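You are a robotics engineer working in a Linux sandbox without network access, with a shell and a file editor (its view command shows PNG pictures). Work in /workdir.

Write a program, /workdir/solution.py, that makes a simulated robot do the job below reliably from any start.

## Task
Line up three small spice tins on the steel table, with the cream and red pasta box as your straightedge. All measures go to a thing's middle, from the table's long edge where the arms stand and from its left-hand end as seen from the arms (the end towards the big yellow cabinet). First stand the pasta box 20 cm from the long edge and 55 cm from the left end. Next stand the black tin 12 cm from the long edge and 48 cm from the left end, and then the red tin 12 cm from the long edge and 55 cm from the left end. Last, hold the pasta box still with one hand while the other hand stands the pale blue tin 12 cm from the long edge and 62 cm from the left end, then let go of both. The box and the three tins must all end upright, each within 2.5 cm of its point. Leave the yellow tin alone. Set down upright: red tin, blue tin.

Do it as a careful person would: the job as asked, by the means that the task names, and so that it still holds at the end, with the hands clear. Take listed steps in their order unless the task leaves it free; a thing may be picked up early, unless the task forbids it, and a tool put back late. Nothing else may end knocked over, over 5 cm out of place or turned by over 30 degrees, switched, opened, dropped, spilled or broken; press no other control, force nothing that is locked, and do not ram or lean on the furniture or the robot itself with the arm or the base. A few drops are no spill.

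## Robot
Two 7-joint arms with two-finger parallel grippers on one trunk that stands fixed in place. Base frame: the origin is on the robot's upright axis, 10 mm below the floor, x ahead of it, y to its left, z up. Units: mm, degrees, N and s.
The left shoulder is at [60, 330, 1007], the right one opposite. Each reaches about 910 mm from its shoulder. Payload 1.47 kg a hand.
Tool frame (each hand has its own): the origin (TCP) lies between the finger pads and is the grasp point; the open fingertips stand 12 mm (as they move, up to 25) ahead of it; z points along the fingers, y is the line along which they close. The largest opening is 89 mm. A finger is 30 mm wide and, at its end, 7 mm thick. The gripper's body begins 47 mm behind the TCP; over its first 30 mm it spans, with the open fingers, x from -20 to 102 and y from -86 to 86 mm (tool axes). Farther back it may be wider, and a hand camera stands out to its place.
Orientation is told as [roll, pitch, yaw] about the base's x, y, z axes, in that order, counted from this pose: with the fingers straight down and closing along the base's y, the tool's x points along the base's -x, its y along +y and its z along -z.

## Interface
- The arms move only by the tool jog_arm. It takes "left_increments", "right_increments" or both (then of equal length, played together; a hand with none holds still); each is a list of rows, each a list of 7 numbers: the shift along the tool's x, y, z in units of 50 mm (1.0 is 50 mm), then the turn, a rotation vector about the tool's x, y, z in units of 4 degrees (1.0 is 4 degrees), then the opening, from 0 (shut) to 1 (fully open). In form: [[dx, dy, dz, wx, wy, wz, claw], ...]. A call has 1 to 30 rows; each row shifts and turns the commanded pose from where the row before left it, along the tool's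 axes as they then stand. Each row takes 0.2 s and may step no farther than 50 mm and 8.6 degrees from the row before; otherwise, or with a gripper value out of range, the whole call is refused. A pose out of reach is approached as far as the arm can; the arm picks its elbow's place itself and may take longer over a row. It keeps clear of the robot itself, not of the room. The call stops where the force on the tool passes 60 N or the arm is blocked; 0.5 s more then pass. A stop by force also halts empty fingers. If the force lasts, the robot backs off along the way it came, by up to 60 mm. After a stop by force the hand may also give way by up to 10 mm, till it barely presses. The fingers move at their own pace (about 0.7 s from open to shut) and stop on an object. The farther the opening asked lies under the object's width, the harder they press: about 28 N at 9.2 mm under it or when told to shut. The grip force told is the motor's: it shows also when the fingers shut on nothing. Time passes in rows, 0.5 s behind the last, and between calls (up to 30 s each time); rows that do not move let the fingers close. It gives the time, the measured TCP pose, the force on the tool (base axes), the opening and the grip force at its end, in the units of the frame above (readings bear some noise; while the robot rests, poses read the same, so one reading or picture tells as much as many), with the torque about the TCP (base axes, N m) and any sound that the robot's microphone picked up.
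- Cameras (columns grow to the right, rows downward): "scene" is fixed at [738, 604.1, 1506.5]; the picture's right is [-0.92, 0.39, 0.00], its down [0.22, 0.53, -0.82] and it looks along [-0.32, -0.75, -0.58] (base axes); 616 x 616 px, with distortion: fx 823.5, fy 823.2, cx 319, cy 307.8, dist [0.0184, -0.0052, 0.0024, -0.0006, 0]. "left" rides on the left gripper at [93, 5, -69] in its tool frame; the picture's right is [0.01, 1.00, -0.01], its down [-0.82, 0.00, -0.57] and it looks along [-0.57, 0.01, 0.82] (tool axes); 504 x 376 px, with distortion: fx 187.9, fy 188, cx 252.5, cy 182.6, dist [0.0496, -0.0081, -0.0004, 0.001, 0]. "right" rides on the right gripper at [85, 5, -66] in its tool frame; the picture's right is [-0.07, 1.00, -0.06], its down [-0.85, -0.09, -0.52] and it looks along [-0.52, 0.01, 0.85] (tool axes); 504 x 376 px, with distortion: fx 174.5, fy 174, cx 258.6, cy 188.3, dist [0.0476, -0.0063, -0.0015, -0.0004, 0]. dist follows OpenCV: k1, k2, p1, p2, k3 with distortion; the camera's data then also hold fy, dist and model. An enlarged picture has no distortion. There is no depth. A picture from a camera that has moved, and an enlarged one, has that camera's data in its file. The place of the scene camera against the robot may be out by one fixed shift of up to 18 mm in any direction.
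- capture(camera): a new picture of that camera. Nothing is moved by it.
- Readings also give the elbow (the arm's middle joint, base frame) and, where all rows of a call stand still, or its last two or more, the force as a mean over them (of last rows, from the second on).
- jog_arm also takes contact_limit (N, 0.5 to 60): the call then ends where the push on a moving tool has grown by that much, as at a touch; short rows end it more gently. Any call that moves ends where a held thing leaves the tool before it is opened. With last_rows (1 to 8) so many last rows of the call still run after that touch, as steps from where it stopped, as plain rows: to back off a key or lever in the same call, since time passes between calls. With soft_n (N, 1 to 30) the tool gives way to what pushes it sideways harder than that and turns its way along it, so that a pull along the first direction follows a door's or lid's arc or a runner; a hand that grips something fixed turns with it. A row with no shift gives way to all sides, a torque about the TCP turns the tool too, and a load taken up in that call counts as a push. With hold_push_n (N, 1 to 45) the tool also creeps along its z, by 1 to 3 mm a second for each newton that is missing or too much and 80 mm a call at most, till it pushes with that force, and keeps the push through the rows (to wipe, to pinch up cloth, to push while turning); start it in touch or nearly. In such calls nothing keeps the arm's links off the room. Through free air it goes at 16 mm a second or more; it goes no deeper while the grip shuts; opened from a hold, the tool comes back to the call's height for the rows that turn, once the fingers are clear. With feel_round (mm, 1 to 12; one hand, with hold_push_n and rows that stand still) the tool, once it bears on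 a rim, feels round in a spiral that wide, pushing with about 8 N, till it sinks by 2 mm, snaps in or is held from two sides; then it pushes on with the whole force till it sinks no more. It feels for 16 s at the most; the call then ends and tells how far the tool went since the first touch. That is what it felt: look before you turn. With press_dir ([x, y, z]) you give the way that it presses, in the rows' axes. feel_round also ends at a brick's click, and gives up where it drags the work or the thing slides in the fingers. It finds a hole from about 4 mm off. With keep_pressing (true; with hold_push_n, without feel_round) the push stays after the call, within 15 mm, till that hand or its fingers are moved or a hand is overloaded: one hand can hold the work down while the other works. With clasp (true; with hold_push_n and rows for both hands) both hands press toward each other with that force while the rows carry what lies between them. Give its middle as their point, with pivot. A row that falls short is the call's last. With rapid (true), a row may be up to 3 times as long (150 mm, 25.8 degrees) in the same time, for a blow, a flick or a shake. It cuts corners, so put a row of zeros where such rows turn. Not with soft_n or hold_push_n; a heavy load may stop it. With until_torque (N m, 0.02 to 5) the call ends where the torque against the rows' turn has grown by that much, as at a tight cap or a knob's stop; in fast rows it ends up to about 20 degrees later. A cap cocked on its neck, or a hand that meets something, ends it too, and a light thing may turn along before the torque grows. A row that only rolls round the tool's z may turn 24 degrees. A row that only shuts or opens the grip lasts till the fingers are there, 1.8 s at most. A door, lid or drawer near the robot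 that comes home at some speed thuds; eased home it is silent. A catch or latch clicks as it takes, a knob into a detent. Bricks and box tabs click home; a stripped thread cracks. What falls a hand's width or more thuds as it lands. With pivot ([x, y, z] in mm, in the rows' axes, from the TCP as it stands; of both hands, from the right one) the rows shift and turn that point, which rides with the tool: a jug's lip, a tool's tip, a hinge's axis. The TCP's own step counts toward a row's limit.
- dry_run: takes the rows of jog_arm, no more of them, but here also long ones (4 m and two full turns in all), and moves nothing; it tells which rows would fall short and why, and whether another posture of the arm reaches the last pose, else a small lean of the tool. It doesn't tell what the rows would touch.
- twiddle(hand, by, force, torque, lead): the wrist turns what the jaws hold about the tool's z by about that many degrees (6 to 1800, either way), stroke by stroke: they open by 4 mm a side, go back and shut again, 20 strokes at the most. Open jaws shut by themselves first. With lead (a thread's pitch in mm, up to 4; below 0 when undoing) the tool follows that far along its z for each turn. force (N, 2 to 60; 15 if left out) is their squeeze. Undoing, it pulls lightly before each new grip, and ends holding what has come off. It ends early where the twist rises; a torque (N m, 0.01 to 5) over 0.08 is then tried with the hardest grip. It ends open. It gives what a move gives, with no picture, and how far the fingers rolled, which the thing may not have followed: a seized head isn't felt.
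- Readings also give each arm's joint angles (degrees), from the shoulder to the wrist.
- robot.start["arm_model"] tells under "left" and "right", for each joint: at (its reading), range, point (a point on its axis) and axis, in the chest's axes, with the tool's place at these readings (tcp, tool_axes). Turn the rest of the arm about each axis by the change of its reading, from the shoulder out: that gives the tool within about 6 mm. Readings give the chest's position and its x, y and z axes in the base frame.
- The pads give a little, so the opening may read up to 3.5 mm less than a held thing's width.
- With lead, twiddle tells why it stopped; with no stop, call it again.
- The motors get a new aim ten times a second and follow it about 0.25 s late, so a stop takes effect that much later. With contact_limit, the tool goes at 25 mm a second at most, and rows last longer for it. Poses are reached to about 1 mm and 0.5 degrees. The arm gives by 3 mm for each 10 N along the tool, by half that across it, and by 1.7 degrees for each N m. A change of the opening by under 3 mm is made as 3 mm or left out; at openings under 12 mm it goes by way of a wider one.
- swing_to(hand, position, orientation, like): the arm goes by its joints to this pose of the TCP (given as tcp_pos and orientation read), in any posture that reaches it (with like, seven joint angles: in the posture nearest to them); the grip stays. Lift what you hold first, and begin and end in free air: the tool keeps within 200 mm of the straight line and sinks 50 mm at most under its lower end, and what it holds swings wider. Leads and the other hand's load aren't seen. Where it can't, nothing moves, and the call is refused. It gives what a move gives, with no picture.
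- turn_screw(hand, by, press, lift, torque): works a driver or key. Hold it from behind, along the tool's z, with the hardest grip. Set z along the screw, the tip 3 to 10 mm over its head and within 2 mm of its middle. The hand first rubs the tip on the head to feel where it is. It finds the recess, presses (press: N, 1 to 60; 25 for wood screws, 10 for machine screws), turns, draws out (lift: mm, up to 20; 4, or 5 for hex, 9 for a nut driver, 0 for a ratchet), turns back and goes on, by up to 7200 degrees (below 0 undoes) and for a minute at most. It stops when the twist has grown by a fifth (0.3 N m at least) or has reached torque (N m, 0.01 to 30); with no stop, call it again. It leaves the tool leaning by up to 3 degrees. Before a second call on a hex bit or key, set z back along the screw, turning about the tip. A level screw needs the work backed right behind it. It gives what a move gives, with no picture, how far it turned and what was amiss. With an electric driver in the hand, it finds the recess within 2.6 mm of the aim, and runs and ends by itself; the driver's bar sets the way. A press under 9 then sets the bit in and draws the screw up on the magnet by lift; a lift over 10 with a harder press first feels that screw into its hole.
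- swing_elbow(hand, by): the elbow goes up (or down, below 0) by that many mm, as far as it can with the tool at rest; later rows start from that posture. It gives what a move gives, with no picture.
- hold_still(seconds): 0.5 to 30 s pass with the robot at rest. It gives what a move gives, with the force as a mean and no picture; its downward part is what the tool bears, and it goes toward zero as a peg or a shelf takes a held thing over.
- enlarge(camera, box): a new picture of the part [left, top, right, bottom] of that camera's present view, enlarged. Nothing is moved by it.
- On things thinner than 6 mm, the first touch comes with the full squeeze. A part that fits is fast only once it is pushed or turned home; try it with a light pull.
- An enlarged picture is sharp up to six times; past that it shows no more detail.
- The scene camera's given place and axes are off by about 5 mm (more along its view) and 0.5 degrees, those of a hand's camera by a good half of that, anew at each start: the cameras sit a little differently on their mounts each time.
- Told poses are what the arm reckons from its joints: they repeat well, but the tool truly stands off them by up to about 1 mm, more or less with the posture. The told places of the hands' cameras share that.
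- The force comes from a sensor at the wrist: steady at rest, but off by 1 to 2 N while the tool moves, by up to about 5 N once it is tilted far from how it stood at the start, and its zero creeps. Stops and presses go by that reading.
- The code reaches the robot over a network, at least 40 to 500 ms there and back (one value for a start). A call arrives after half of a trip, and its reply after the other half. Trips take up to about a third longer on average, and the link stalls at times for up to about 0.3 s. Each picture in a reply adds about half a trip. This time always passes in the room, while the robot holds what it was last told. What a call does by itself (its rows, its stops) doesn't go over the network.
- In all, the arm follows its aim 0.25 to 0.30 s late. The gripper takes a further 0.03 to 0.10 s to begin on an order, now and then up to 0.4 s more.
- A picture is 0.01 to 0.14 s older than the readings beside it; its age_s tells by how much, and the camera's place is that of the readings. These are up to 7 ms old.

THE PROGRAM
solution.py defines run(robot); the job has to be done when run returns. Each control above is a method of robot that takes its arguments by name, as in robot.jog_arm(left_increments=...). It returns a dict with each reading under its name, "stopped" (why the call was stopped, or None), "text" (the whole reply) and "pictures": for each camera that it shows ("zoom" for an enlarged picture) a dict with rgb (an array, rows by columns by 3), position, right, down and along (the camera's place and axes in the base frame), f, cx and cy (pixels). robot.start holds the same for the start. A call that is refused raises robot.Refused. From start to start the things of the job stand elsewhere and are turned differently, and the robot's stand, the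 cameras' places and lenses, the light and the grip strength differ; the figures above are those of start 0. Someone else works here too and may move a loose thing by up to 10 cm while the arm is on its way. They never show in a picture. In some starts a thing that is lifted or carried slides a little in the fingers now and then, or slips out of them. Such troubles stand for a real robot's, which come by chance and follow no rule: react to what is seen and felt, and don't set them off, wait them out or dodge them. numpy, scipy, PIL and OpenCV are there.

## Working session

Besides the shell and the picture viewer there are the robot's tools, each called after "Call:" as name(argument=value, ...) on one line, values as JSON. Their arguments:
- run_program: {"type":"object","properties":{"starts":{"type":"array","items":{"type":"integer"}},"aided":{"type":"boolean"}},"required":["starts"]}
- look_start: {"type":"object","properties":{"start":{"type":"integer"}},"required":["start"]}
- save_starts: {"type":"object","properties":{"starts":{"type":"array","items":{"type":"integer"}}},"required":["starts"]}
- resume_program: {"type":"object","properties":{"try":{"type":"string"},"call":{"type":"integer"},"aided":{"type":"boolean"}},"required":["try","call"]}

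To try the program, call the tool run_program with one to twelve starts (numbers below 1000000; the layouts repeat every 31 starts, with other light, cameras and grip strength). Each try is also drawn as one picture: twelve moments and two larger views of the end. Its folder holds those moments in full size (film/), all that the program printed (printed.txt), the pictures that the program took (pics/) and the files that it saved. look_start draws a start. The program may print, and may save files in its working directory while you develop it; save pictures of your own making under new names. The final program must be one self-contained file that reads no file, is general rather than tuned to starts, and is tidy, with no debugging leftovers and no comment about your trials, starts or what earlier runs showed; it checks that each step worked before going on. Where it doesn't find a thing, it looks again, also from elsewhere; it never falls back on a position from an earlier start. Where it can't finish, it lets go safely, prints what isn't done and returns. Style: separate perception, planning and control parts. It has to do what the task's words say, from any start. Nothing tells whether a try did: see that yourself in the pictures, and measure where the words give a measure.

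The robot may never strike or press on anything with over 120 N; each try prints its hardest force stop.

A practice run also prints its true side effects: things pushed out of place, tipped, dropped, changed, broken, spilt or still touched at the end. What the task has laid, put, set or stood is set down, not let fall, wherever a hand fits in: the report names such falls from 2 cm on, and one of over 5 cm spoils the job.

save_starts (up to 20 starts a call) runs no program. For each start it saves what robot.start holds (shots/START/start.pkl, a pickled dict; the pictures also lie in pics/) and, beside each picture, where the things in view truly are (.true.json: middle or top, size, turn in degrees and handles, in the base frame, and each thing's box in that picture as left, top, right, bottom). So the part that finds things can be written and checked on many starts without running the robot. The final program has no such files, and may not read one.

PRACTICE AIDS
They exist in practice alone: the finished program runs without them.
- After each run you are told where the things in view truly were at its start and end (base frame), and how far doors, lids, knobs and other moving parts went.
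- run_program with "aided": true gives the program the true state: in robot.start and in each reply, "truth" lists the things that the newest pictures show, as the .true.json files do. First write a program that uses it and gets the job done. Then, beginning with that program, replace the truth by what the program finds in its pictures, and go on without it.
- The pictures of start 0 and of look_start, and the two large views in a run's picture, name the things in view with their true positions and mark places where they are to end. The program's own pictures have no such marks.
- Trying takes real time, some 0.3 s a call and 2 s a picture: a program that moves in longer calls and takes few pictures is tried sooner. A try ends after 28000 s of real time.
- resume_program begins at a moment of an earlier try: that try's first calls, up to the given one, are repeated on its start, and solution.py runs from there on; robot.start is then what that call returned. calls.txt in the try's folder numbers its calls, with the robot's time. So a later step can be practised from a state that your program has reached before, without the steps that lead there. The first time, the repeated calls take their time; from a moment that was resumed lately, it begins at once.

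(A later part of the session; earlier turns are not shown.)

```bash
cd /workdir; sed -n 420,820p solution.py
```

```text
            points = view.origin + rays * ((top - view.origin[2]) / rays[:, 2:])
            found.append(points[sample(filled, view.project(points - 15 * outward)) > 0.5])
        return np.concatenate(found)

    def best_line(points, outward):
        counts = ndimage.gaussian_filter1d(np.histogram(points @ outward, 1000, (-1000, 1000))[0] * 1.0, 2)
        return counts.max(), (2 * counts.argmax() - 999) * outward

    best = (0, None)
    for top, roughly in product(np.arange(-220, 0, 10) + SHOULDER["left"][2], (-50, 0, 50)):
        near, left = rim_points(top, level(roughly + 180)), rim_points(top, level(roughly + 90))
        for heading in roughly + np.arange(-25, 25, 0.5):
            (near_count, near_shift), (left_count, left_shift) = (best_line(near, level(heading + 180)),
                                                                  best_line(left, level(heading + 90)))
            if near_count * left_count > best[0]:
                best = (near_count * left_count, [*(near_shift + left_shift)[:2], top, heading])
    if best[1] is None:
        return None

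    def edges(values):
        table = Table(values[:3], values[3])
        long, end = np.arange(15, 900, 12.0), np.arange(15, 400, 8.0)
        return (np.vstack([table.point(0 * long, long), table.point(end, 0 * end)]),
                level(values[3] + np.append(0 * long + 180, 0 * end + 90)))

    def lightness(view):
        return blur(np.exp(view.colour[..., 0]), 0.6)

    values, share = fit_edges(views, edges, best[1], lightness, (14, 7, 5), np.array([20, 20, 20, 2.0]))
    return Table(values[:3], values[3]) if share > 0.4 else None


def table_grid(table, cell):
    """Points that cover the work area of the table top."""
    return table.point(*np.meshgrid(np.arange(-20, 500, cell), np.arange(-20, 1060, cell), indexing="ij"))


def edge_directions(image):
    """At each pixel the square of the complex direction (rows real) across the edge there; near 0 without an edge."""
    soft = blur(image, 0.7)
    slope = np.gradient(soft, axis=0) + 1j * np.gradient(soft, axis=1)
    return (slope ** 2).sum(-1) / ((np.abs(slope) ** 2).sum(-1) + 0.02 ** 2)


def lid_likeness(view, grid, cell):
    """For each point of a level grid: how well a lid's rim and inner ring show round it, and how much is in view."""
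    pixels = view.project(grid)
    seen = ndimage.binary_erosion(sample(view.open, pixels) > 0.99, iterations=2).astype(np.float32)
    direction = edge_directions(sample(view.colour, pixels)) * seen
    span = np.arange(-int(30 / cell), int(30 / cell) + 1) * cell
    offset = span[:, None] + 1j * span
    part = np.abs(offset) / (TIN_DIAMETER / 2)
    rings = np.exp(-0.5 * ((part - 0.97) / 0.08) ** 2) + np.exp(-0.5 * ((part - 0.55) / 0.08) ** 2)
    rings /= rings.sum()
    likeness = signal.fftconvolve(direction, rings * np.exp(-2j * np.angle(offset)), "same").real
    return likeness, signal.fftconvolve(seen, rings, "same")


def find_lid(views, near, reach):
    """The likeliest lid's middle within reach of a point and at its height, with its likeness."""
    span = np.arange(-reach - 32, reach + 32.1)
    grid = near + np.stack(np.broadcast_arrays(span[:, None], span, 0.0), axis=-1)
    likeness, seen = np.sum([lid_likeness(view, grid, 1.0) for view in views], axis=0)
    likeness = np.where(norm(grid - near) <= reach, likeness / np.maximum(seen, 0.8), -1)
    return grid.reshape(-1, 3)[likeness.argmax()], likeness.max()


def colour_name(colour):
    if colour is None:
        return None
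    lightness, redness, yellowness = colour
    if redness > 0.2 and redness > 0.7 * yellowness:
        return "red"
    if lightness + 2 * yellowness < -0.45 and lightness < -0.82:
        return "black"
    if yellowness > 0.25:
        return "yellow"
    return "blue" if yellowness + redness < 0.08 and lightness > -0.82 else None


def usual_colour(views, patch, others):
    """The median colour of the points patch(view) where nothing hides them; None if too few show."""
    colours = []
    for view in views:
        points = patch(view).reshape(-1, 3)
        shown = view.sees(points) & ~np.any([other.hides(view.origin, points) for other in others], axis=0)
        colours.extend(sample(view.colour, view.project(points))[shown])
    return np.median(colours, axis=0) if len(colours) > 20 else None


def has_steel_lid(views, tin, others):
    """Whether the top is grey. A lid in the shade of something mirrors a little of its colour."""
    lid = tin.foot + TIN_HEIGHT * UP + level(np.arange(0, 360, 30.0)) * TIN_DIAMETER / 6
    colour = usual_colour(views, lambda view: lid, others)
    return colour is not None and norm(colour[1:]) < 0.1 - 0.2 * min(colour[0], 0) and colour[0] > -0.65


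def wall_colour(views, tin, others):
    def below_label(view):
        sight = unit(view.origin - tin.foot)
        heights = np.linspace(0.12, 0.55, round(12 * norm(sight[:2]))) * TIN_HEIGHT
        return tin.foot + level(bearing(sight) + np.linspace(-55, 55, 15)) * TIN_DIAMETER / 2 + heights[:, None, None] * UP

    return usual_colour(views, below_label, others)


def find_tins(views, table, others):
    """The standing tins by name, from the lids on which several views agree."""
    cell = 2.0
    grid = table_grid(table, cell) + TIN_HEIGHT * UP
    each = np.array([blur(cv2.dilate(lid_likeness(view, grid, cell)[0], disc(1)), 0.8) for view in views])
    likeness = np.sort(each, axis=0)[-4:].mean(axis=0)
    peaks = (likeness == cv2.dilate(likeness, disc(20))) & (likeness > 0.31)
    found = []
    for at in sorted(zip(*np.nonzero(peaks)), key=lambda at: -likeness[at]):
        showing = [view for view, one in zip(views, each) if one[at] > 0.22]
        tin = Thing("tin", find_lid(showing, grid[at], reach=4)[0] - TIN_HEIGHT * UP, TIN_SIZE)
        if has_steel_lid(showing, tin, others):
            found.append((tin, showing))
    tins = {}
    for tin, showing in found:
        name = colour_name(wall_colour(showing, tin, others + [other for other, _ in found if other is not tin]))
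        if name and name not in tins:
            tins[name] = replace(tin, name=name)
    return tins


def creaminess(view):
    """From 0 to 1: how much each pixel is like the box's bright cream top, which may be burnt out to white."""
    lightness, redness, yellowness = np.moveaxis(blur(view.colour, 0.7), -1, 0)
    cream = np.minimum.reduce([(lightness + 0.2) / 0.2, yellowness / 0.1, (0.32 - yellowness) / 0.1,
                               (0.18 - np.abs(redness)) / 0.08])
    return np.clip(cream, blur(view.burnt_out & ~view.bare, 0.7), 1)


def cream_tops(views, table, height):
    """Box-sized cream rectangles at this height on which the views agree, each with how well they do."""
    cell = 3.0
    grid = table_grid(table, cell) + height * UP
    cream = seen = 0
    for view in views:
        pixels = view.project(grid)
        cream = cream + sample(view.open & (creaminess(view) > 0.5), pixels)
        seen = seen + sample(view.open & ~(view.burnt_out & view.bare), pixels)
    share = cream / np.maximum(seen, min(2, len(views)))
    labels, count = ndimage.label(morph(share > 0.55, cv2.MORPH_OPEN, 3))
    for label in range(1, count + 1):
        patch = labels == label
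        centre, (length, width), heading = cv2.minAreaRect(grid[patch][:, :2].astype(np.float32))
        if length < width:
            length, width, heading = width, length, heading + 90
        if 100 < length < 160 and 38 < width < 72:
            yield (share[patch] ** 3).sum(), Thing("box", np.array([*centre, table.top]),
                                                  np.array([length + cell, width + cell, height]), heading)


def refine_box(views, box, size_slack):
    """The box with the edges of its top fitted to the views, and the share of them that fit."""
    def as_box(values):
        return Thing("box", np.array([*values[:2], box.foot[2]]), values[3:], values[2])

    long, short = np.linspace(-0.9, 0.9, 14), np.linspace(-0.75, 0.75, 6)
    places = [[a, b, 1] for b in (-1, 1) for a in long] + [[a, b, 1] for a in (-1, 1) for b in short]
    outward = np.trunc(places) * [1, 1, 0]

    def edges(values):
        trial = as_box(values)
        return trial.middle + places * trial.size / 2 @ trial.axes, outward @ trial.axes

    values, share = fit_edges(views, edges, [*box.foot[:2], box.heading, *box.size], creaminess, (10, 5),
                              np.array([20, 20, 10] + [size_slack] * 3))
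    return as_box(values), share


def has_red_band(views, box):
    red = []
    for side, outward in ((0, box.axes[0]), (0, -box.axes[0]), (1, box.axes[1]), (1, -box.axes[1])):
        row = np.linspace(-0.45, 0.45, 12)[:, None] * box.size[1 - side] * box.axes[1 - side]
        band = box.foot + outward * box.size[side] / 2 + row + np.linspace(0.1, 0.35, 8)[:, None, None] * box.size[2] * UP
        for view in views:
            if unit(view.origin - box.middle) @ outward > 0.3:
                red.extend(sample(view.colour[..., 1], view.project(band))[view.sees(band)] > 0.22)
    return np.sum(red) >= 0.15 * len(red)


def find_box(views, table):
    """The standing pasta box: a cream top over sides with a red band."""
    tops = [top for height in range(160, 225, 8) for top in cream_tops(views, table, height)]
    for _, box in sorted(tops, key=lambda top: -top[0]):
        box, share = refine_box(views, box, 10)
        if share > 0.5 and 155 < box.size[2] < 225 and has_red_band(views, box):
            return box
    return None


HEIGHT_CELL, TALLEST, SMALLEST_FOOTPRINT = 5.0, 330.0, 1250.0
THIN_RIM_HEIGHT = 150.0  # up to here a crate may have rims too thin to be made out


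def surface_evidence(views, points):
    """For each point: whether enough views show it, and whether they do so in one colour, unlike empty air."""
    colours = np.ma.array([sample(view.colour, view.project(points)) for view in views])
    colours[~np.array([view.sees(points) for view in views])] = np.ma.masked
    usual = np.ma.median(colours, axis=0)
    allowed = np.array([0.2, 0.09, 0.09]) + 0.25 * np.abs(usual)
    second_worst, worst = np.sort((np.abs(colours - usual) / allowed).filled(0).max(axis=-1), axis=0)[-2:]
    count = colours[..., 0].count(axis=0)
    return count >= 3, np.where(count >= 5, second_worst, worst) < 1


def unexplained(view, things):
    """The mask of what is neither the robot, nor bare table, nor one of the given things."""
    known = [morph(view.bare, cv2.MORPH_DILATE, 1)] + [view.outline(thing.corners(grown=8)) for thing in things]
    return view.open & ~np.any(known, axis=0)


def footprints(views, table, things):
    """The cells of the work area on which something else than the given things may stand."""
    grid = table_grid(table, HEIGHT_CELL)
    clear = sum(view.sees_table(grid) for view in views)
    covered = sum(sample(unexplained(view, things), view.project(grid)) > 0.5 for view in views)
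    on_table = (table.measures(grid) > 8).all(axis=-1)
    taken = morph(morph(on_table & (covered > 1.5 * clear), cv2.MORPH_OPEN, 1), cv2.MORPH_CLOSE, 2)
    unseen = on_table & (covered + clear == 0)
    for thing in things:
        taken &= thing.distance(grid) > 6
        unseen &= thing.distance(grid) > 25
    labels, _ = ndimage.label(morph(taken, cv2.MORPH_OPEN, 3) | morph(unseen, cv2.MORPH_OPEN, 3))
    return (labels > 0) & (np.bincount(labels.ravel())[labels] * HEIGHT_CELL ** 2 > SMALLEST_FOOTPRINT)


def carved_heights(views, table, taken):
    """How high something may stand on each taken cell.

    A sight line that ends on bare table is free, and so is all above it. Two views have to agree.
    What is left is cut down to the highest point nearby that may be a surface, unless the views end there.
    """
    levels = np.arange(0, TALLEST + 1, HEIGHT_CELL)
    columns = table_grid(table, HEIGHT_CELL)[taken][:, None] + levels[:, None] * UP
    lowest = [np.where(view.sees_table(columns), levels, TALLEST).min(axis=1) for view in views]
    heights = np.zeros(taken.shape)
    heights[taken] = np.maximum(np.sort(lowest, axis=0)[1], TIN_HEIGHT)
    shown, alike = np.zeros((2, *taken.shape, len(levels)), bool)
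    shown[taken], alike[taken] = surface_evidence(views, columns)
    surface = ndimage.binary_opening(shown & alike & (levels <= heights[..., None]), np.ones((3, 3, 1)))
    tops = (surface * levels).max(axis=-1)
    tops[taken & (tops >= (shown * levels).max(axis=-1) - 15)] = TALLEST
    heights = np.minimum(heights, np.maximum(cv2.dilate(tops, disc(9)) + HEIGHT_CELL, THIN_RIM_HEIGHT))
    return ndimage.grey_opening(ndimage.grey_closing(heights, 3), 3)


def white_tops(views, table, things):
    """The height of white top faces over each cell. They give away cartons whose sides blend into the table."""
    levels = np.arange(100, TALLEST - 50, 2 * HEIGHT_CELL)
    points = table_grid(table, HEIGHT_CELL)[:, :, None] + levels[:, None] * UP
    white = other = 0
    for view in views:
        colour, strange, pixels = blur(view.colour, 1.0), unexplained(view, things), view.project(points)
        mask = strange & (colour[..., 0] > -0.2) & (norm(colour[..., 1:]) < 0.12)
        white = white + sample(mask, pixels)
        other = other + sample((strange | view.bare) & ~mask, pixels)
    faces = ndimage.binary_opening((white > 3) & (white > 3 * other), np.ones((6, 6, 1)))
    return cv2.dilate((faces * levels).max(axis=-1), disc(2))


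def height_map(views, table, things):
    """How high anything but the given things may stand on each cell of the work area."""
    return np.maximum(carved_heights(views, table, footprints(views, table, things)), white_tops(views, table, things))


def facing_wall(view, middle, axis, lengthwise, turns):
    """Points on a lying tin's wall, by their part of its length from the middle and their angle from the camera."""
    front, angle = across(view.origin - middle, axis), np.radians(turns)[..., None]
    outward = np.cos(angle) * front + np.sin(angle) * np.cross(axis, front)
    return middle + lengthwise[..., None] * TIN_HEIGHT * axis + outward * TIN_DIAMETER / 2


def outline_likeness(views, middles, headings):
    """How well the rims and sides of a lying tin show, for each of these middles with its heading."""
    rims = [(end, turn, 0, 1) for end in (-0.47, 0.47) for turn in np.linspace(-66, 66, 5)]
    sides = [(part, turn, 0.01, 0) for turn in (-90, 90) for part in np.linspace(-0.36, 0.36, 5)]
    parts, turns, part_steps, turn_steps = np.transpose(rims + sides)
    likeness = seen = 0
    for view in views:
        pixels, onward = (view.project(facing_wall(view, middles[:, None], level(headings)[:, None], *places))
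                          for places in ((parts, turns), (parts + part_steps, turns + turn_steps)))
        edges = edge_directions(view.colour)
        edge = sample(np.dstack([edges.real, edges.imag]), pixels) @ [1, 1j]
        shown = sample(view.open, pixels) > 0.99
        likeness = likeness + (shown * (edge * (unit(onward - pixels) @ [1, 1j]) ** 2).real).mean(axis=1)
        seen = seen + shown.mean(axis=1)
    return likeness / np.maximum(seen, 4)


def lying_shapes(views, table, others):
    """The lying tins that would best explain the small blobs on the table, with no regard to colour."""
    grid = table_grid(table, 4.0) + TIN_DIAMETER / 2 * UP
    covered = sum(sample(unexplained(view, others), view.project(grid)) for view in views)
    blobs = (covered > 1.5 + 2 * sum(view.sees_table(grid) for view in views)) & (table.measures(grid) > 0).all(axis=-1)
    inside = morph(blobs, cv2.MORPH_ERODE, 3) & (blur(blobs, 10) < 0.75)
    poses = np.array([[*middle, heading] for middle in grid[inside] for heading in range(0, 180, 15)]).reshape(-1, 4)
    promise = outline_likeness(views, poses[:, :3], poses[:, 3]) - 0.5 * np.repeat(blur(blobs, 10)[inside], 12)
    nudges = np.array(list(product(range(-4, 5), range(-4, 5), [0], range(-10, 11, 2))))
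    for _ in range(min(len(poses), 8)):
        near = poses[promise.argmax()] + nudges
        promise[norm(poses[:, :3] - near.mean(axis=0)[:3]) < 35] = -np.inf
        likeness = outline_likeness(views, near[:, :3], near[:, 3])
        x, y, _, heading = near[likeness.argmax()]
        if likeness.max() > 0.36:
            yield Thing("tin", np.array([x, y, table.top]), TIN_SIZE[::-1], heading, lying=True)


def has_steel_ends(views, tin, others):
    def end_face(view):
        facing = unit(view.origin - tin.middle) @ tin.axes[0]
        ring = level(np.linspace(0, 360, 24 if abs(facing) > 0.25 else 1))[:, :2] @ tin.axes[1:] * TIN_DIAMETER / 5
        return tin.middle + np.sign(facing) * TIN_HEIGHT / 2 * tin.axes[0] + ring

    colour = usual_colour(views, end_face, others)
    return colour is not None and norm(colour[1:]) < 0.15 and -1.05 < colour[0] < -0.3


def find_lying_tins(views, table, others):
    """The tins that lie on their sides, by name. The label is paler towards the lid than towards the bottom."""
    def zone_colour(tin, towards):
        parts, turns = np.meshgrid(towards * np.linspace(0.05, 0.25, 6), np.linspace(-50, 50, 11))
        return usual_colour(views, lambda view: facing_wall(view, tin.middle, tin.axes[0], parts, turns), others)

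    tins = {}
    for tin in lying_shapes(views, table, others):
        upper, lower = zone_colour(tin, 1), zone_colour(tin, -1)
        if upper is None or lower is None or not has_steel_ends(views, tin, others):
            continue
        if (upper - lower) @ [1, 0, -3] < 0:
            upper, lower, tin = lower, upper, replace(tin, heading=tin.heading + 180)
        # A wall that faces up is better lit than an upright one.
        name = colour_name(lower - [0.3, 0, 0])
        if name and upper[0] > -0.5:
            tins.setdefault(name, replace(tin, name=name))
    return tins


@dataclass
class Scene:
    """All that is known of the table top."""
    table: Table
    things: dict
    heights: np.ndarray

    def goal(self, name):
        """The thing as it is to stand in the end; the box runs along the table's edge."""
        return replace(self.things[name].upright, foot=self.table.point(*GOALS[name]), heading=self.table.heading + 90)

    def in_place(self, name, distance, turn):
        return name in self.things and self.things[name].near(self.goal(name), distance, turn)

    def with_room_round(self, name):
        """The scene with the low patches right beside a thing taken for table that the thing hides or shades."""
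        beside = self.things[name].distance(table_grid(self.table, HEIGHT_CELL)) < 50
        return replace(self, heights=np.where(beside & (self.heights <= THIN_RIM_HEIGHT), 0, self.heights))


def understand(views, table):
    box = find_box(views, table)
    things = {"box": box} if box else {}
    things.update(find_tins(views, table, list(things.values())))
    if any(name not in things for name in GOALS if name != "box"):
        things = {**find_lying_tins(views, table, list(things.values())), **things}
    return Scene(table, things, height_map(views, table, things.values()))


def is_gone(views, thing):
    """Whether a view shows bare table where the thing stood."""
    return any(view.sees_table(thing.corners(grown=-10)).mean() > 0.6 for view in views)


def confirm(view, thing):
    """The thing as a close view shows it, or None if it is not about where it is expected."""
    if thing.lying:
        return None if is_gone([view], thing) else thing
    if thing.round:
        lid, likeness = find_lid([view], thing.foot + TIN_HEIGHT * UP, reach=16)
        # A slanting view takes a slight error in the lid's height for a shift along its line of sight.
        sight = (lid - view.origin) / (lid - view.origin)[2] - UP
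        lid = lid + sight * np.clip(dot(thing.foot - lid, sight) / (dot(sight, sight) + 0.1), -3, 3)
        return replace(thing, foot=lid - TIN_HEIGHT * UP) if likeness > 0.3 else None
    box, share = refine_box([view], thing, 0.5)
    return replace(box, size=thing.size) if share > 0.6 else None


# =====================================================================================
# Planning
# =====================================================================================

LEAST_GAP, LEAST_SLACK = 2.5, 2.0
CARRY_HEIGHT, PATH_STEP = 30.0, 10.0
PATH_PER_COST = 300.0  # mm of free way that weigh as much as one unit of a grasp's cost
STOPOVER_COST = 7.0
PUSH_HEIGHT, PUSH_RUN_UP = 37.0, 12.0
PAD_MIDDLE = 4.0  # ahead of the TCP
# Where the pads may lie on the box: how far in from its end, and how far under its top.
```

```bash
cd /workdir; sed -n 820,1250p solution.py
```

```text
# Where the pads may lie on the box: how far in from its end, and how far under its top.
FOR_MOVING = (22, 27, 32, 37, 42), (22, 30, 38, 48, 60)
FOR_HOLDING = (12, 17, 22, 29, 36, 42), (14, 18, 22, 30, 38, 50)


class Space:
    """Distances to all that stands on the table but one thing, and to the other arm."""
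    CELL, BORDER, FAR = HEIGHT_CELL, 32, 160.0

    def __init__(self, scene, without, spheres):
        self.table = scene.table
        heights = np.pad(scene.heights, self.BORDER)
        self.first = np.append(self.table.measures(table_grid(self.table, self.CELL)[0, 0]) - self.BORDER * self.CELL, 0)
        levels = np.arange(0, TALLEST + 1.5 * self.FAR, self.CELL)
        solid = levels < heights[..., None]
        self.field = np.minimum(ndimage.distance_transform_edt(~solid, self.CELL) - self.CELL / 2, self.FAR)
        inward, along = self.first[:2, None, None] + np.indices(heights.shape) * self.CELL
        points = self.table.point(inward, along)[:, :, None] + levels[:, None] * UP
        for thing in scene.things.values():
            if thing.name != without:
                part = self._around(thing.middle, norm(thing.size) / 2)
                self.field[part] = np.minimum(self.field[part], thing.distance(points[part]))
        for sphere in spheres:
            part = self._around(sphere[:3], sphere[3])
            self.field[part] = np.minimum(self.field[part], norm(points[part] - sphere[:3]) - sphere[3] - 15)

    def _cells(self, points):
        places = np.concatenate([self.table.measures(points), points[..., 2:] - self.table.top], axis=-1)
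        return (places - self.first) / self.CELL

    def _around(self, point, radius):
        half = (radius + self.FAR) / self.CELL
        return tuple(slice(max(int(cell - half), 0), max(int(cell + half) + 1, 0)) for cell in self._cells(point))

    def gap(self, spheres):
        """The least gap between each set of spheres and the obstacles."""
        cells = np.moveaxis(self._cells(spheres[..., :3]), -1, 0)
        return (ndimage.map_coordinates(self.field, cells, order=1, cval=self.FAR) - spheres[..., 3]).min(axis=-1)


@dataclass
class Grasp:
    """A hand's pose round a thing, the pose clear above it, and the opening between the two."""
    pose: np.ndarray
    above: np.ndarray
    opening: float
    cost: float


@dataclass
class Transfer:
    """How one hand takes a thing, moves it along a path and stands it down."""
    hand: str
    pick: Grasp
    path: np.ndarray
    place: Grasp
    goal: Thing
    cost: float
    landings: np.ndarray = None  # where along the path it can be set down early; None if it is never lifted
    hold: Grasp = None  # how the other hand holds the box meanwhile, if it does


def fill(thing):
    """Spheres that fill a thing, from its foot and in its own axes."""
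    radius = thing.size[1] / 2
    reach = thing.size / 2 - radius + (0 if thing.round else 6)
    lengthwise = np.linspace(-reach[0], reach[0], 1 if thing.round else 4)
    upward = np.linspace(radius - 10, thing.size[2] - radius + 10, 3 if thing.round else 6)
    return np.array([[x, 0, z, radius + 2] for x in lengthwise for z in upward])


def filled(thing):
    """The spheres that fill a thing where it stands."""
    spheres = fill(thing)
    spheres[:, :3] = thing.foot + spheres[:, :3] @ thing.axes
    return spheres[None]


def righting_sense(lean):
    """Which way a hand with this lean has room to swing by a right angle: 1 lifts the end of a tin that is ahead."""
    return 1 if lean < 30 else -1


def righted(grip):
    """A grip on a lying tin once the hand has stood it up."""
    lean, offset, height, cost = grip
    sense = righting_sense(lean)
    return np.array([lean + 90 * sense, sense * (height - TIN_DIAMETER / 2), TIN_HEIGHT / 2 - sense * offset, cost])


def grips(thing, firm=False, spots=FOR_MOVING):
    """Ways to hold a thing: rows of [lean, the pads' offset from its middle towards the hand, their height, cost].

    A firm grip on the box is deep and near enough to its middle for it neither to swing nor to slide out.
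    """
    length, _, height = thing.size
    if thing.round:
        return np.array([[lean, 0, part * height, abs(lean - 20) / 40 + 15 * (part - 0.53)]
                         for lean, part in product(range(-25, 66, 6), (0.53, 0.6))])
    if thing.lying:
        return np.array([[lean, -7 * righting_sense(lean), 0.64 * height, abs(lean - 20) / 40] for lean in range(-37, 72, 6)])
    rows, (insets, depths) = [], spots
    for lean, offset, depth in product((-15, *range(0, 85, 6), 88), (0, 12, *(length / 2 - np.array(insets))), depths):
        sine, cosine = abs(np.sin(np.radians(lean))), np.cos(np.radians(lean))
        towards_palm = min((length / 2 - offset) * sine + depth * cosine, (depth + 15 * sine) / cosine)
        if towards_palm < 46 and (not firm or (depth >= 30 and offset < 42)):
            rows.append([lean, offset, height - depth, (offset / 22) ** 2 + (max(42 - depth, 0) / 12) ** 2 + abs(lean) / 120])
    return np.array(rows)


def load_spheres(thing, grip, turn=0):
    """The spheres of a held thing in the tool frame, with the thing turned against the hand's heading."""
    lean, offset, height, _ = grip
    spheres = fill(thing)
    spheres[:, :3] = (spheres[:, :3] + [offset, 0, -height]) @ tool_axes(np.array([0, 0, 0, -turn, lean])) + [0, 0, PAD_MIDDLE]
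    return spheres


def shifted(pose, shift):
    return pose + np.concatenate([shift, np.zeros(np.shape(shift)[:-1] + (2,))], axis=-1)


def travel(knots):
    """The length of each leg of a path, with turns counted by how far they swing the hand."""
    return norm(np.diff(knots, axis=-2) * [1, 1, 1, 2.5, 2.5])


def resampled(knots, parts):
    """The poses at these parts (0 to 1) of a path's length."""
    marks = np.append(0, np.cumsum(travel(knots) + 1e-6))
    return np.stack([np.interp(parts * marks[-1], marks, values) for values in np.transpose(knots)], axis=-1)


class Planner:
    """Grasps and paths of one hand in a space."""

    def __init__(self, hand, camera, space):
        self.hand, self.camera, self.space = hand, camera, space

    def rate(self, poses, opening, load=None):
        """For each pose its margin (below 0 it is ruled out) and a cost for coming close to anything."""
        arm, slack = arm_posture(self.hand, poses)
        spheres = riding(poses, hand_spheres(opening, self.camera))
        lowest = np.minimum(*[(part[..., 2] - part[..., 3]).min(axis=-1) for part in (spheres, arm)])
        gap, arm_gap = np.minimum(self.space.gap(spheres), 6 * (lowest - self.space.table.top - 4)), self.space.gap(arm)
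        if load is not None:
            carried = riding(poses, load)
            inside_edges = self.space.table.measures(carried[..., :3]).min(axis=(-1, -2))
            gap = np.minimum.reduce([gap, self.space.gap(carried), inside_edges - 20])
        # The arm picks its elbow's place itself, so it is given a wider berth than the hand.
        cost = sum(weight * np.exp(-np.maximum(room, -5) / scale)
                   for weight, room, scale in ((12, gap, 7), (14, arm_gap, 22), (6, slack, 10)))
        return np.minimum(np.minimum(gap, arm_gap) - LEAST_GAP, slack - LEAST_SLACK), cost

    def grasps(self, thing, grip, opening, skews=(0,), lift=CARRY_HEIGHT):
        """The grasps of a thing with this grip: the best one from each side."""
        lean, offset, height, _ = grip
        sides = np.arange(0, 360, 7.5) if thing.round else thing.heading + np.array([0, 180])
        side, skew, slant = (values.ravel() for values in np.meshgrid(sides, skews, (0, np.sin(np.radians(lean)))))
        pads = thing.foot - offset * level(side) + height * UP
        poses = np.column_stack([pads, unwound(self.hand, pads, side + skew), np.full(len(side), lean)])
        poses = shifted(poses, -PAD_MIDDLE * tool_axes(poses)[..., 2])
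        way_out = (min(thing.size[2] - height, 45) + 42) * (UP - slant[:, None] * level(side))
        way = shifted(poses[:, None], np.linspace(0, 1, 6)[:, None] * way_out[:, None])
        margin, cost = self.rate(way, opening)
        fingers = riding(way, hand_spheres(opening + 3, self.camera))
        own_gap = (thing.distance(fingers[..., :3]) - fingers[..., 3]).min(axis=(1, 2))
        margin = np.minimum.reduce([margin.min(axis=1), own_gap - 4, self.rate(shifted(poses, lift * UP), thing.size[1])[0]])
        cost = cost.max(axis=1) + np.abs(skew) / 10 + 0.3 * np.abs(slant) + np.abs(poses[:, 3]) / 400
        cost += 0 if thing.round else 8 * np.exp(-np.abs(own_gap) / 4)
        best = {side[k] // 30: k for k in np.argsort(-cost) if margin[k] > 0}
        return [Grasp(way[k, 0], way[k, -1], opening, cost[k]) for k in best.values()]

    def path(self, start, end, opening, load=None, may_rise=True):
        """Knots of a clear path (or None) and its cost. An empty hand keeps high; a load stays upright and low.

        Random detours are rated, and the best ones are varied further in ever smaller steps.
        """
        random = np.random.default_rng(0)
        straight = np.linspace(start, end, 6)
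        if load is not None:
            straight[1:, 4] = end[4]
        inner = np.array([0, 1, 1, 1, 1, 0])[:, None]
        freedom = [1, 1, 0.6 * may_rise, 0.25, 0.15 * (load is None)]
        ends = min(self.rate(np.array([start, end]), opening, load)[0].min(), 0)

        def costs(paths):
            legs = travel(paths)
            poses = np.array([resampled(knots, np.linspace(0, 1, 40)[1:-1]) for knots in paths])
            margin, cost = self.rate(poses, opening, load)
            if load is None:
                cost += np.interp(poses[..., 2] - self.space.table.top, (220, TALLEST), (1.2, 0))
            else:
                cost += np.interp(poses[..., 2] - min(start[2], end[2]), (0, 8, 25, 300), (0, 0.6, 6, 24))
            return legs.sum(axis=1) * (1 + cost.mean(axis=1)) + 300 * np.maximum(ends - margin, 0).sum(axis=1)

        best = np.array([straight + inner * [0, 0, rise * may_rise, 0, 0] for rise in (0, 40, 80, 150, 220, 290)])
        for spread in (130, 100, 70, 50, 35, 25, 15, 10):
            noise = random.normal(size=(260, 6, 5)) * 0.6 + random.normal(size=(260, 1, 5)) * 0.8
            noise *= spread * inner * freedom * random.uniform(0.3, 1, (260, 1, 1))
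            paths = np.concatenate([best, best[random.integers(len(best), size=260)] + noise])
            paths[..., 2] = np.maximum(paths[..., 2], min(start[2], end[2]))
            best = paths[np.argsort(costs(paths))[:8]]
        for knots in best:
            if self.rate(resampled(knots, np.linspace(0, 1, 200)), opening, load)[0].min() > ends - 0.5:
                return knots, costs(knots[None])[0] / PATH_PER_COST
        return None, np.inf


def apart(pose, other):
    return travel(np.array([pose, other]))[0]


def lid_ahead(tin, grasp):
    return dot(level(grasp.pose[3]), tin.axes[0]) > 0


def grasp_pairs(planners, thing, goal, firm=True):
    """Grasps at the thing's place and at its goal that share a hand and a grip, each with its cost."""
    width, righting = thing.size[1], thing.lying and not goal.lying
    skews = (-20, -10, 0, 10, 20) if thing.lying else (0,)
    for planner, grip in product(planners, grips(thing, firm)):
        last_grip = righted(grip) if righting else grip
        places = planner.grasps(goal, last_grip, MAX_OPENING if thing.name == "box" else width + 8)
        for narrowed, opening in enumerate((MAX_OPENING, width + 20, width + 12) if places else ()):
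            for pick, place in product(planner.grasps(thing, grip, opening, skews), places):
                wanted_ahead = righting_sense(grip[0]) > 0 if righting else lid_ahead(goal, place)
                if not thing.lying or lid_ahead(thing, pick) == wanted_ahead:
                    turn = abs(pick.pose[3] - place.pose[3]) / 80
                    yield grip[3] + pick.cost + place.cost + turn + narrowed ** 2, planner, last_grip, pick, place


def at_least(pair):
    """What a transfer with this pair of grasps costs if the straight path is free."""
    cost, _, _, pick, place = pair
    return cost + apart(pick.pose, place.pose) / PATH_PER_COST


def plan_carry(pair, goal):
    """The transfer between a pair of grasps, or None."""
    cost, planner, grip, pick, place = pair
    load, lift = load_spheres(goal, grip), CARRY_HEIGHT * UP
    start, end = shifted(pick.pose, lift), shifted(place.pose, lift)
    path, path_cost = min((planner.path(start, end, goal.size[1], load, may_rise) for may_rise in (False, True)),
                          key=lambda found: found[1])
    if path is None:
        return None
    path = resampled(path, np.linspace(0, 1, int(travel(path).sum() / PATH_STEP) + 2))
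    drops = path[:, 2] - place.pose[2]
    free_below = planner.rate(shifted(path, -drops[:, None] * UP), place.opening, load)[0] > 0
    landings = free_below & (drops < TIN_HEIGHT) & (np.abs(path[:, 4] - place.pose[4]) < 1)
    return Transfer(planner.hand, pick, path, place, goal, cost + path_cost, landings)


def plan_transfers(planners, thing, goal, firm=True, tries=16):
    """Ways to move a thing to a goal, the best first.

    Paths are sought for the most promising pairs of grasps, passing over ones much like an earlier pair;
    a transfer is handed out once no later pair can clearly beat it.
    """
    tried, found = [], []
    for pair in sorted(grasp_pairs(planners, thing, goal, firm), key=at_least):
        _, planner, _, pick, place = pair
        if any(planner is other and apart(pick.pose, a.pose) + apart(place.pose, b.pose) < 25 + 10 * len(tried)
               for _, other, _, a, b in tried):
            continue
        while found and found[0].cost < at_least(pair) + 1:
            yield found.pop(0)
        tried.append(pair)
        found = sorted(filter(None, found + [plan_carry(pair, goal)]), key=lambda transfer: transfer.cost)
        if len(tried) == tries:
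            break
    yield from found


def free_places(scene, thing):
    """Places in front of the arms where a thing can rest with room round it."""
    space = Space(scene, thing.name, [])
    turns = (0,) if thing.round else (0, 60, 120, 180) if thing.lying else (-30, 0, 30)
    for inward, along, turn in product((140, 200) if thing.lying else (80, 140, 200, 260), range(150, 900, 70), turns):
        place = replace(thing, foot=scene.table.point(inward, along), heading=scene.table.heading + 90 + turn)
        if space.gap(filled(place)) > 25:
            yield place


def plan_stopovers(planners, finishers, scene, thing, goal):
    """Transfers to a place from which one of the finishers can take the thing afresh; their cost includes its way on."""
    def least_cost(movers, start, end):
        return min(map(at_least, grasp_pairs(movers, start, end)), default=np.inf)

    def handiest(like):
        places = [place for place in free_places(scene, like) if not (place.near(thing, 60, 20) or place.near(goal, 80, 20))]
        places.sort(key=lambda place: norm(place.foot - thing.foot) + norm(place.foot - goal.foot) + norm(place.foot[:2]))
        return places[:8 if like.round else 24]

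    rated = [(least_cost(planners, thing, place), least_cost(finishers, place, goal), place)
             for place in handiest(thing) + (handiest(thing.upright) if thing.lying else [])]
    transfers = []
    for first, onward, place in sorted(rated, key=lambda entry: entry[0] + entry[1])[:3]:
        for transfer in islice(plan_transfers(planners, thing, place, tries=4), int(first + onward < np.inf)):
            transfers.append(replace(transfer, cost=transfer.cost + STOPOVER_COST + onward))
    return sorted(transfers, key=lambda transfer: transfer.cost)


def turned(pose, centre, angle):
    """The pose swung round an upright axis."""
    position = centre + Rotation.from_euler("z", angle, degrees=True).apply(pose[:3] - centre)
    return np.array([*position, pose[3] + angle, pose[4]])


def carried_to(plan, at):
    """The thing as it would stand under this point of a transfer's path."""
    pose, end = plan.path[at], plan.place.pose
    foot = turned(np.append(plan.goal.foot, [0, 0]), end[:3], pose[3] - end[3])[:3] + (pose - end)[:3] * [1, 1, 0]
    return replace(plan.goal, foot=foot, heading=plan.goal.heading + pose[3] - end[3])


def cost_onward(planners, box, goal):
    """How hard it is to bring the box to its goal; where no firm grip reaches it, how little it points at a shoulder."""
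    facing = min(abs(wrap(box.heading - bearing(box.foot - shoulder), 180)) for shoulder in SHOULDER.values())
    taking = min((grip[3] + pick.cost for planner, grip in product(planners, grips(box, firm=True))
                  for pick in planner.grasps(box, grip, MAX_OPENING)), default=30 + facing / 3)
    return min(taking + 10, min(map(at_least, grasp_pairs(planners, box, goal)), default=np.inf))


def plan_turns(planners, box, goal):
    """Ways to turn a far box on the spot so that a firm grip reaches it, the best first.

    For this the fingers may meet it askew, which reaches farther than a grip that could lift it.
    """
    picks = [(planner, grip, pick) for planner in planners for grip in grips(box)
             for pick in planner.grasps(box, grip, MAX_OPENING, skews=np.arange(-30, 31, 3), lift=0)]
    turns = []
    for angle in (-48, -36, -24, -12, 12, 24, 36, 48) if picks else ():
        after = replace(box, heading=box.heading + angle)
        onward = cost_onward(planners, after, goal)
        for planner, grip, pick in picks:
            # The box may stay askew or turn in line with the fingers: there has to be room for both.
            load = np.vstack([load_spheres(box, grip, turn) for turn in (wrap(box.heading - pick.pose[3], 180), 0)])
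            path = np.array([turned(pick.pose, box.foot, part) for part in np.linspace(0, angle, 8)])
            place = replace(pick, pose=path[-1], above=turned(pick.above, box.foot, angle))
            margin, cost = planner.rate(np.vstack([path[1:], place.above]), MAX_OPENING, load)
            if margin.min() > 0:
                total = pick.cost + cost.max() + grip[2] / 20 + abs(angle) / 15 + onward
                turns.append(Transfer(planner.hand, pick, path, place, after, total))
    return sorted(turns, key=lambda turn: turn.cost)[:60:6]


def plan_pushes(planners, box, goal):
    """Ways to turn a box that the fingers cannot get round, the best first.

    The shut fingers push one of its ends, so low that it slides instead of tipping.
    It swings about a point between its middle and its other end.
    """
    length, width, height = box.size
    pushes = []
    for end, face, angle in product((-1, 1), (-1, 1), (12, 22)):
        lengthwise, ahead = end * box.axes[0], face * box.axes[1]
        *foot, heading, _ = turned(np.array([*box.foot, box.heading, 0]), box.foot - length / 3 * lengthwise, end * face * angle)
        after = replace(box, foot=np.array(foot), heading=heading)
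        if planners[0].space.gap(filled(after)) < 8:
            continue
        onward = cost_onward(planners, after, goal)
        spot = box.foot + (length / 2 - 20) * lengthwise - (width / 2 + PUSH_RUN_UP + 30) * ahead + PUSH_HEIGHT * UP
        stroke = PUSH_RUN_UP + (5 / 6 * length - 20) * np.tan(np.radians(angle))
        for planner, skew, lean in product(planners, (-30, -15, 0, 15, 30), (56, 64)):
            start = np.array([*spot, unwound(planner.hand, spot, bearing(ahead) + skew), lean])
            path = shifted(start, np.linspace(0, stroke, 6)[:, None] * ahead)
            way_in = shifted(start, np.linspace(1, 0, 10)[:, None] * (height * UP - 20 * ahead))
            margin, cost = planner.rate(np.vstack([way_in, path]), 0)
            hand = riding(way_in, hand_spheres(0, planner.camera))
            if margin.min() > 0 and (box.distance(hand[..., :3]) - hand[..., 3]).min() > PUSH_RUN_UP - 6:
                ready = Grasp(start, way_in[0], 0, cost.max() + abs(skew) / 15)
                pushes.append(Transfer(planner.hand, ready, path, ready, after, ready.cost + onward))
    return sorted(pushes, key=lambda push: push.cost)[:30:3]


def plan_swivels(planners, box, heading):
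    """Ways to slide the box round its own middle to this heading, the best first."""
    after = replace(box, heading=heading)
    for cost, planner, grip, pick, place in sorted(grasp_pairs(planners, box, after), key=at_least)[:40:4]:
        angle = place.pose[3] - pick.pose[3]
        path = np.array([turned(pick.pose, box.foot, part) for part in np.linspace(0, angle, 8)])
        if abs(angle) < 90 and planner.rate(path[1:], box.size[1], load_spheres(box, grip))[0].min() > 0:
            yield Transfer(planner.hand, pick, path, place, after, cost)


def plan_holds(planner, box):
    """Grasps in which a hand can hold the box where it stands: one for each side and range of leans, the best first.

    Only where the hand cannot reach the box squarely does it meet it a little askew.
    """
    def cost(grip, grasp):
        nearer = norm(box.foot - SHOULDER[planner.hand]) - norm(grasp.pose[:3] - SHOULDER[planner.hand])
        return grasp.cost + 0.3 * grip[3] - nearer / 15 + abs(grip[0] - 50) / 30

    def holds(*skews):
        return [(cost(grip, grasp), grasp) for grip in grips(box, spots=FOR_HOLDING)
                for grasp in planner.grasps(box, grip, MAX_OPENING, skews, lift=0)]

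    kinds = {}
    for _, grasp in sorted(holds(0) or holds(-5, 5) or holds(-10, 10), key=lambda hold: hold[0]):
        kinds.setdefault((grasp.pose[3] > 0, grasp.pose[4] // 12), grasp)
    return list(kinds.values())


def has_room(planner, tin):
    return any(planner.grasps(tin, grip, tin.size[1] + 8) for grip in grips(tin))


def goal_choices(scene, name):
    """A thing's goal, then places a little off it in case the fingers have no room there."""
    goal = scene.goal(name)
    return [goal] + [replace(goal, foot=goal.foot + 8 * level(scene.table.heading + way)) for way in (225, 135, 0)]


def spare_places(scene, thing, blocked):
    """A few places for a thing that are well away from the blocked thing and from the goals, the nearest first."""
    keep_off = np.array([blocked.foot] + [scene.table.point(*goal) for goal in GOALS.values()])
    places = [place for place in free_places(scene, thing) if norm(place.foot - keep_off).min() > 140]
    return sorted(places, key=lambda place: norm(place.foot - thing.foot))[:3]


# =====================================================================================
# Control
# =====================================================================================

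FAST, NEAR, CARRYING, FEELING = (40, 7), (8, 2), (5, 3), (1.5, 1)  # mm and degrees per row
MOST_ROWS = 30
TOUCH = "the hand touched something"
EASY_POSTURE = [-35, -30, 0, 90, 20, 85, -30]
```

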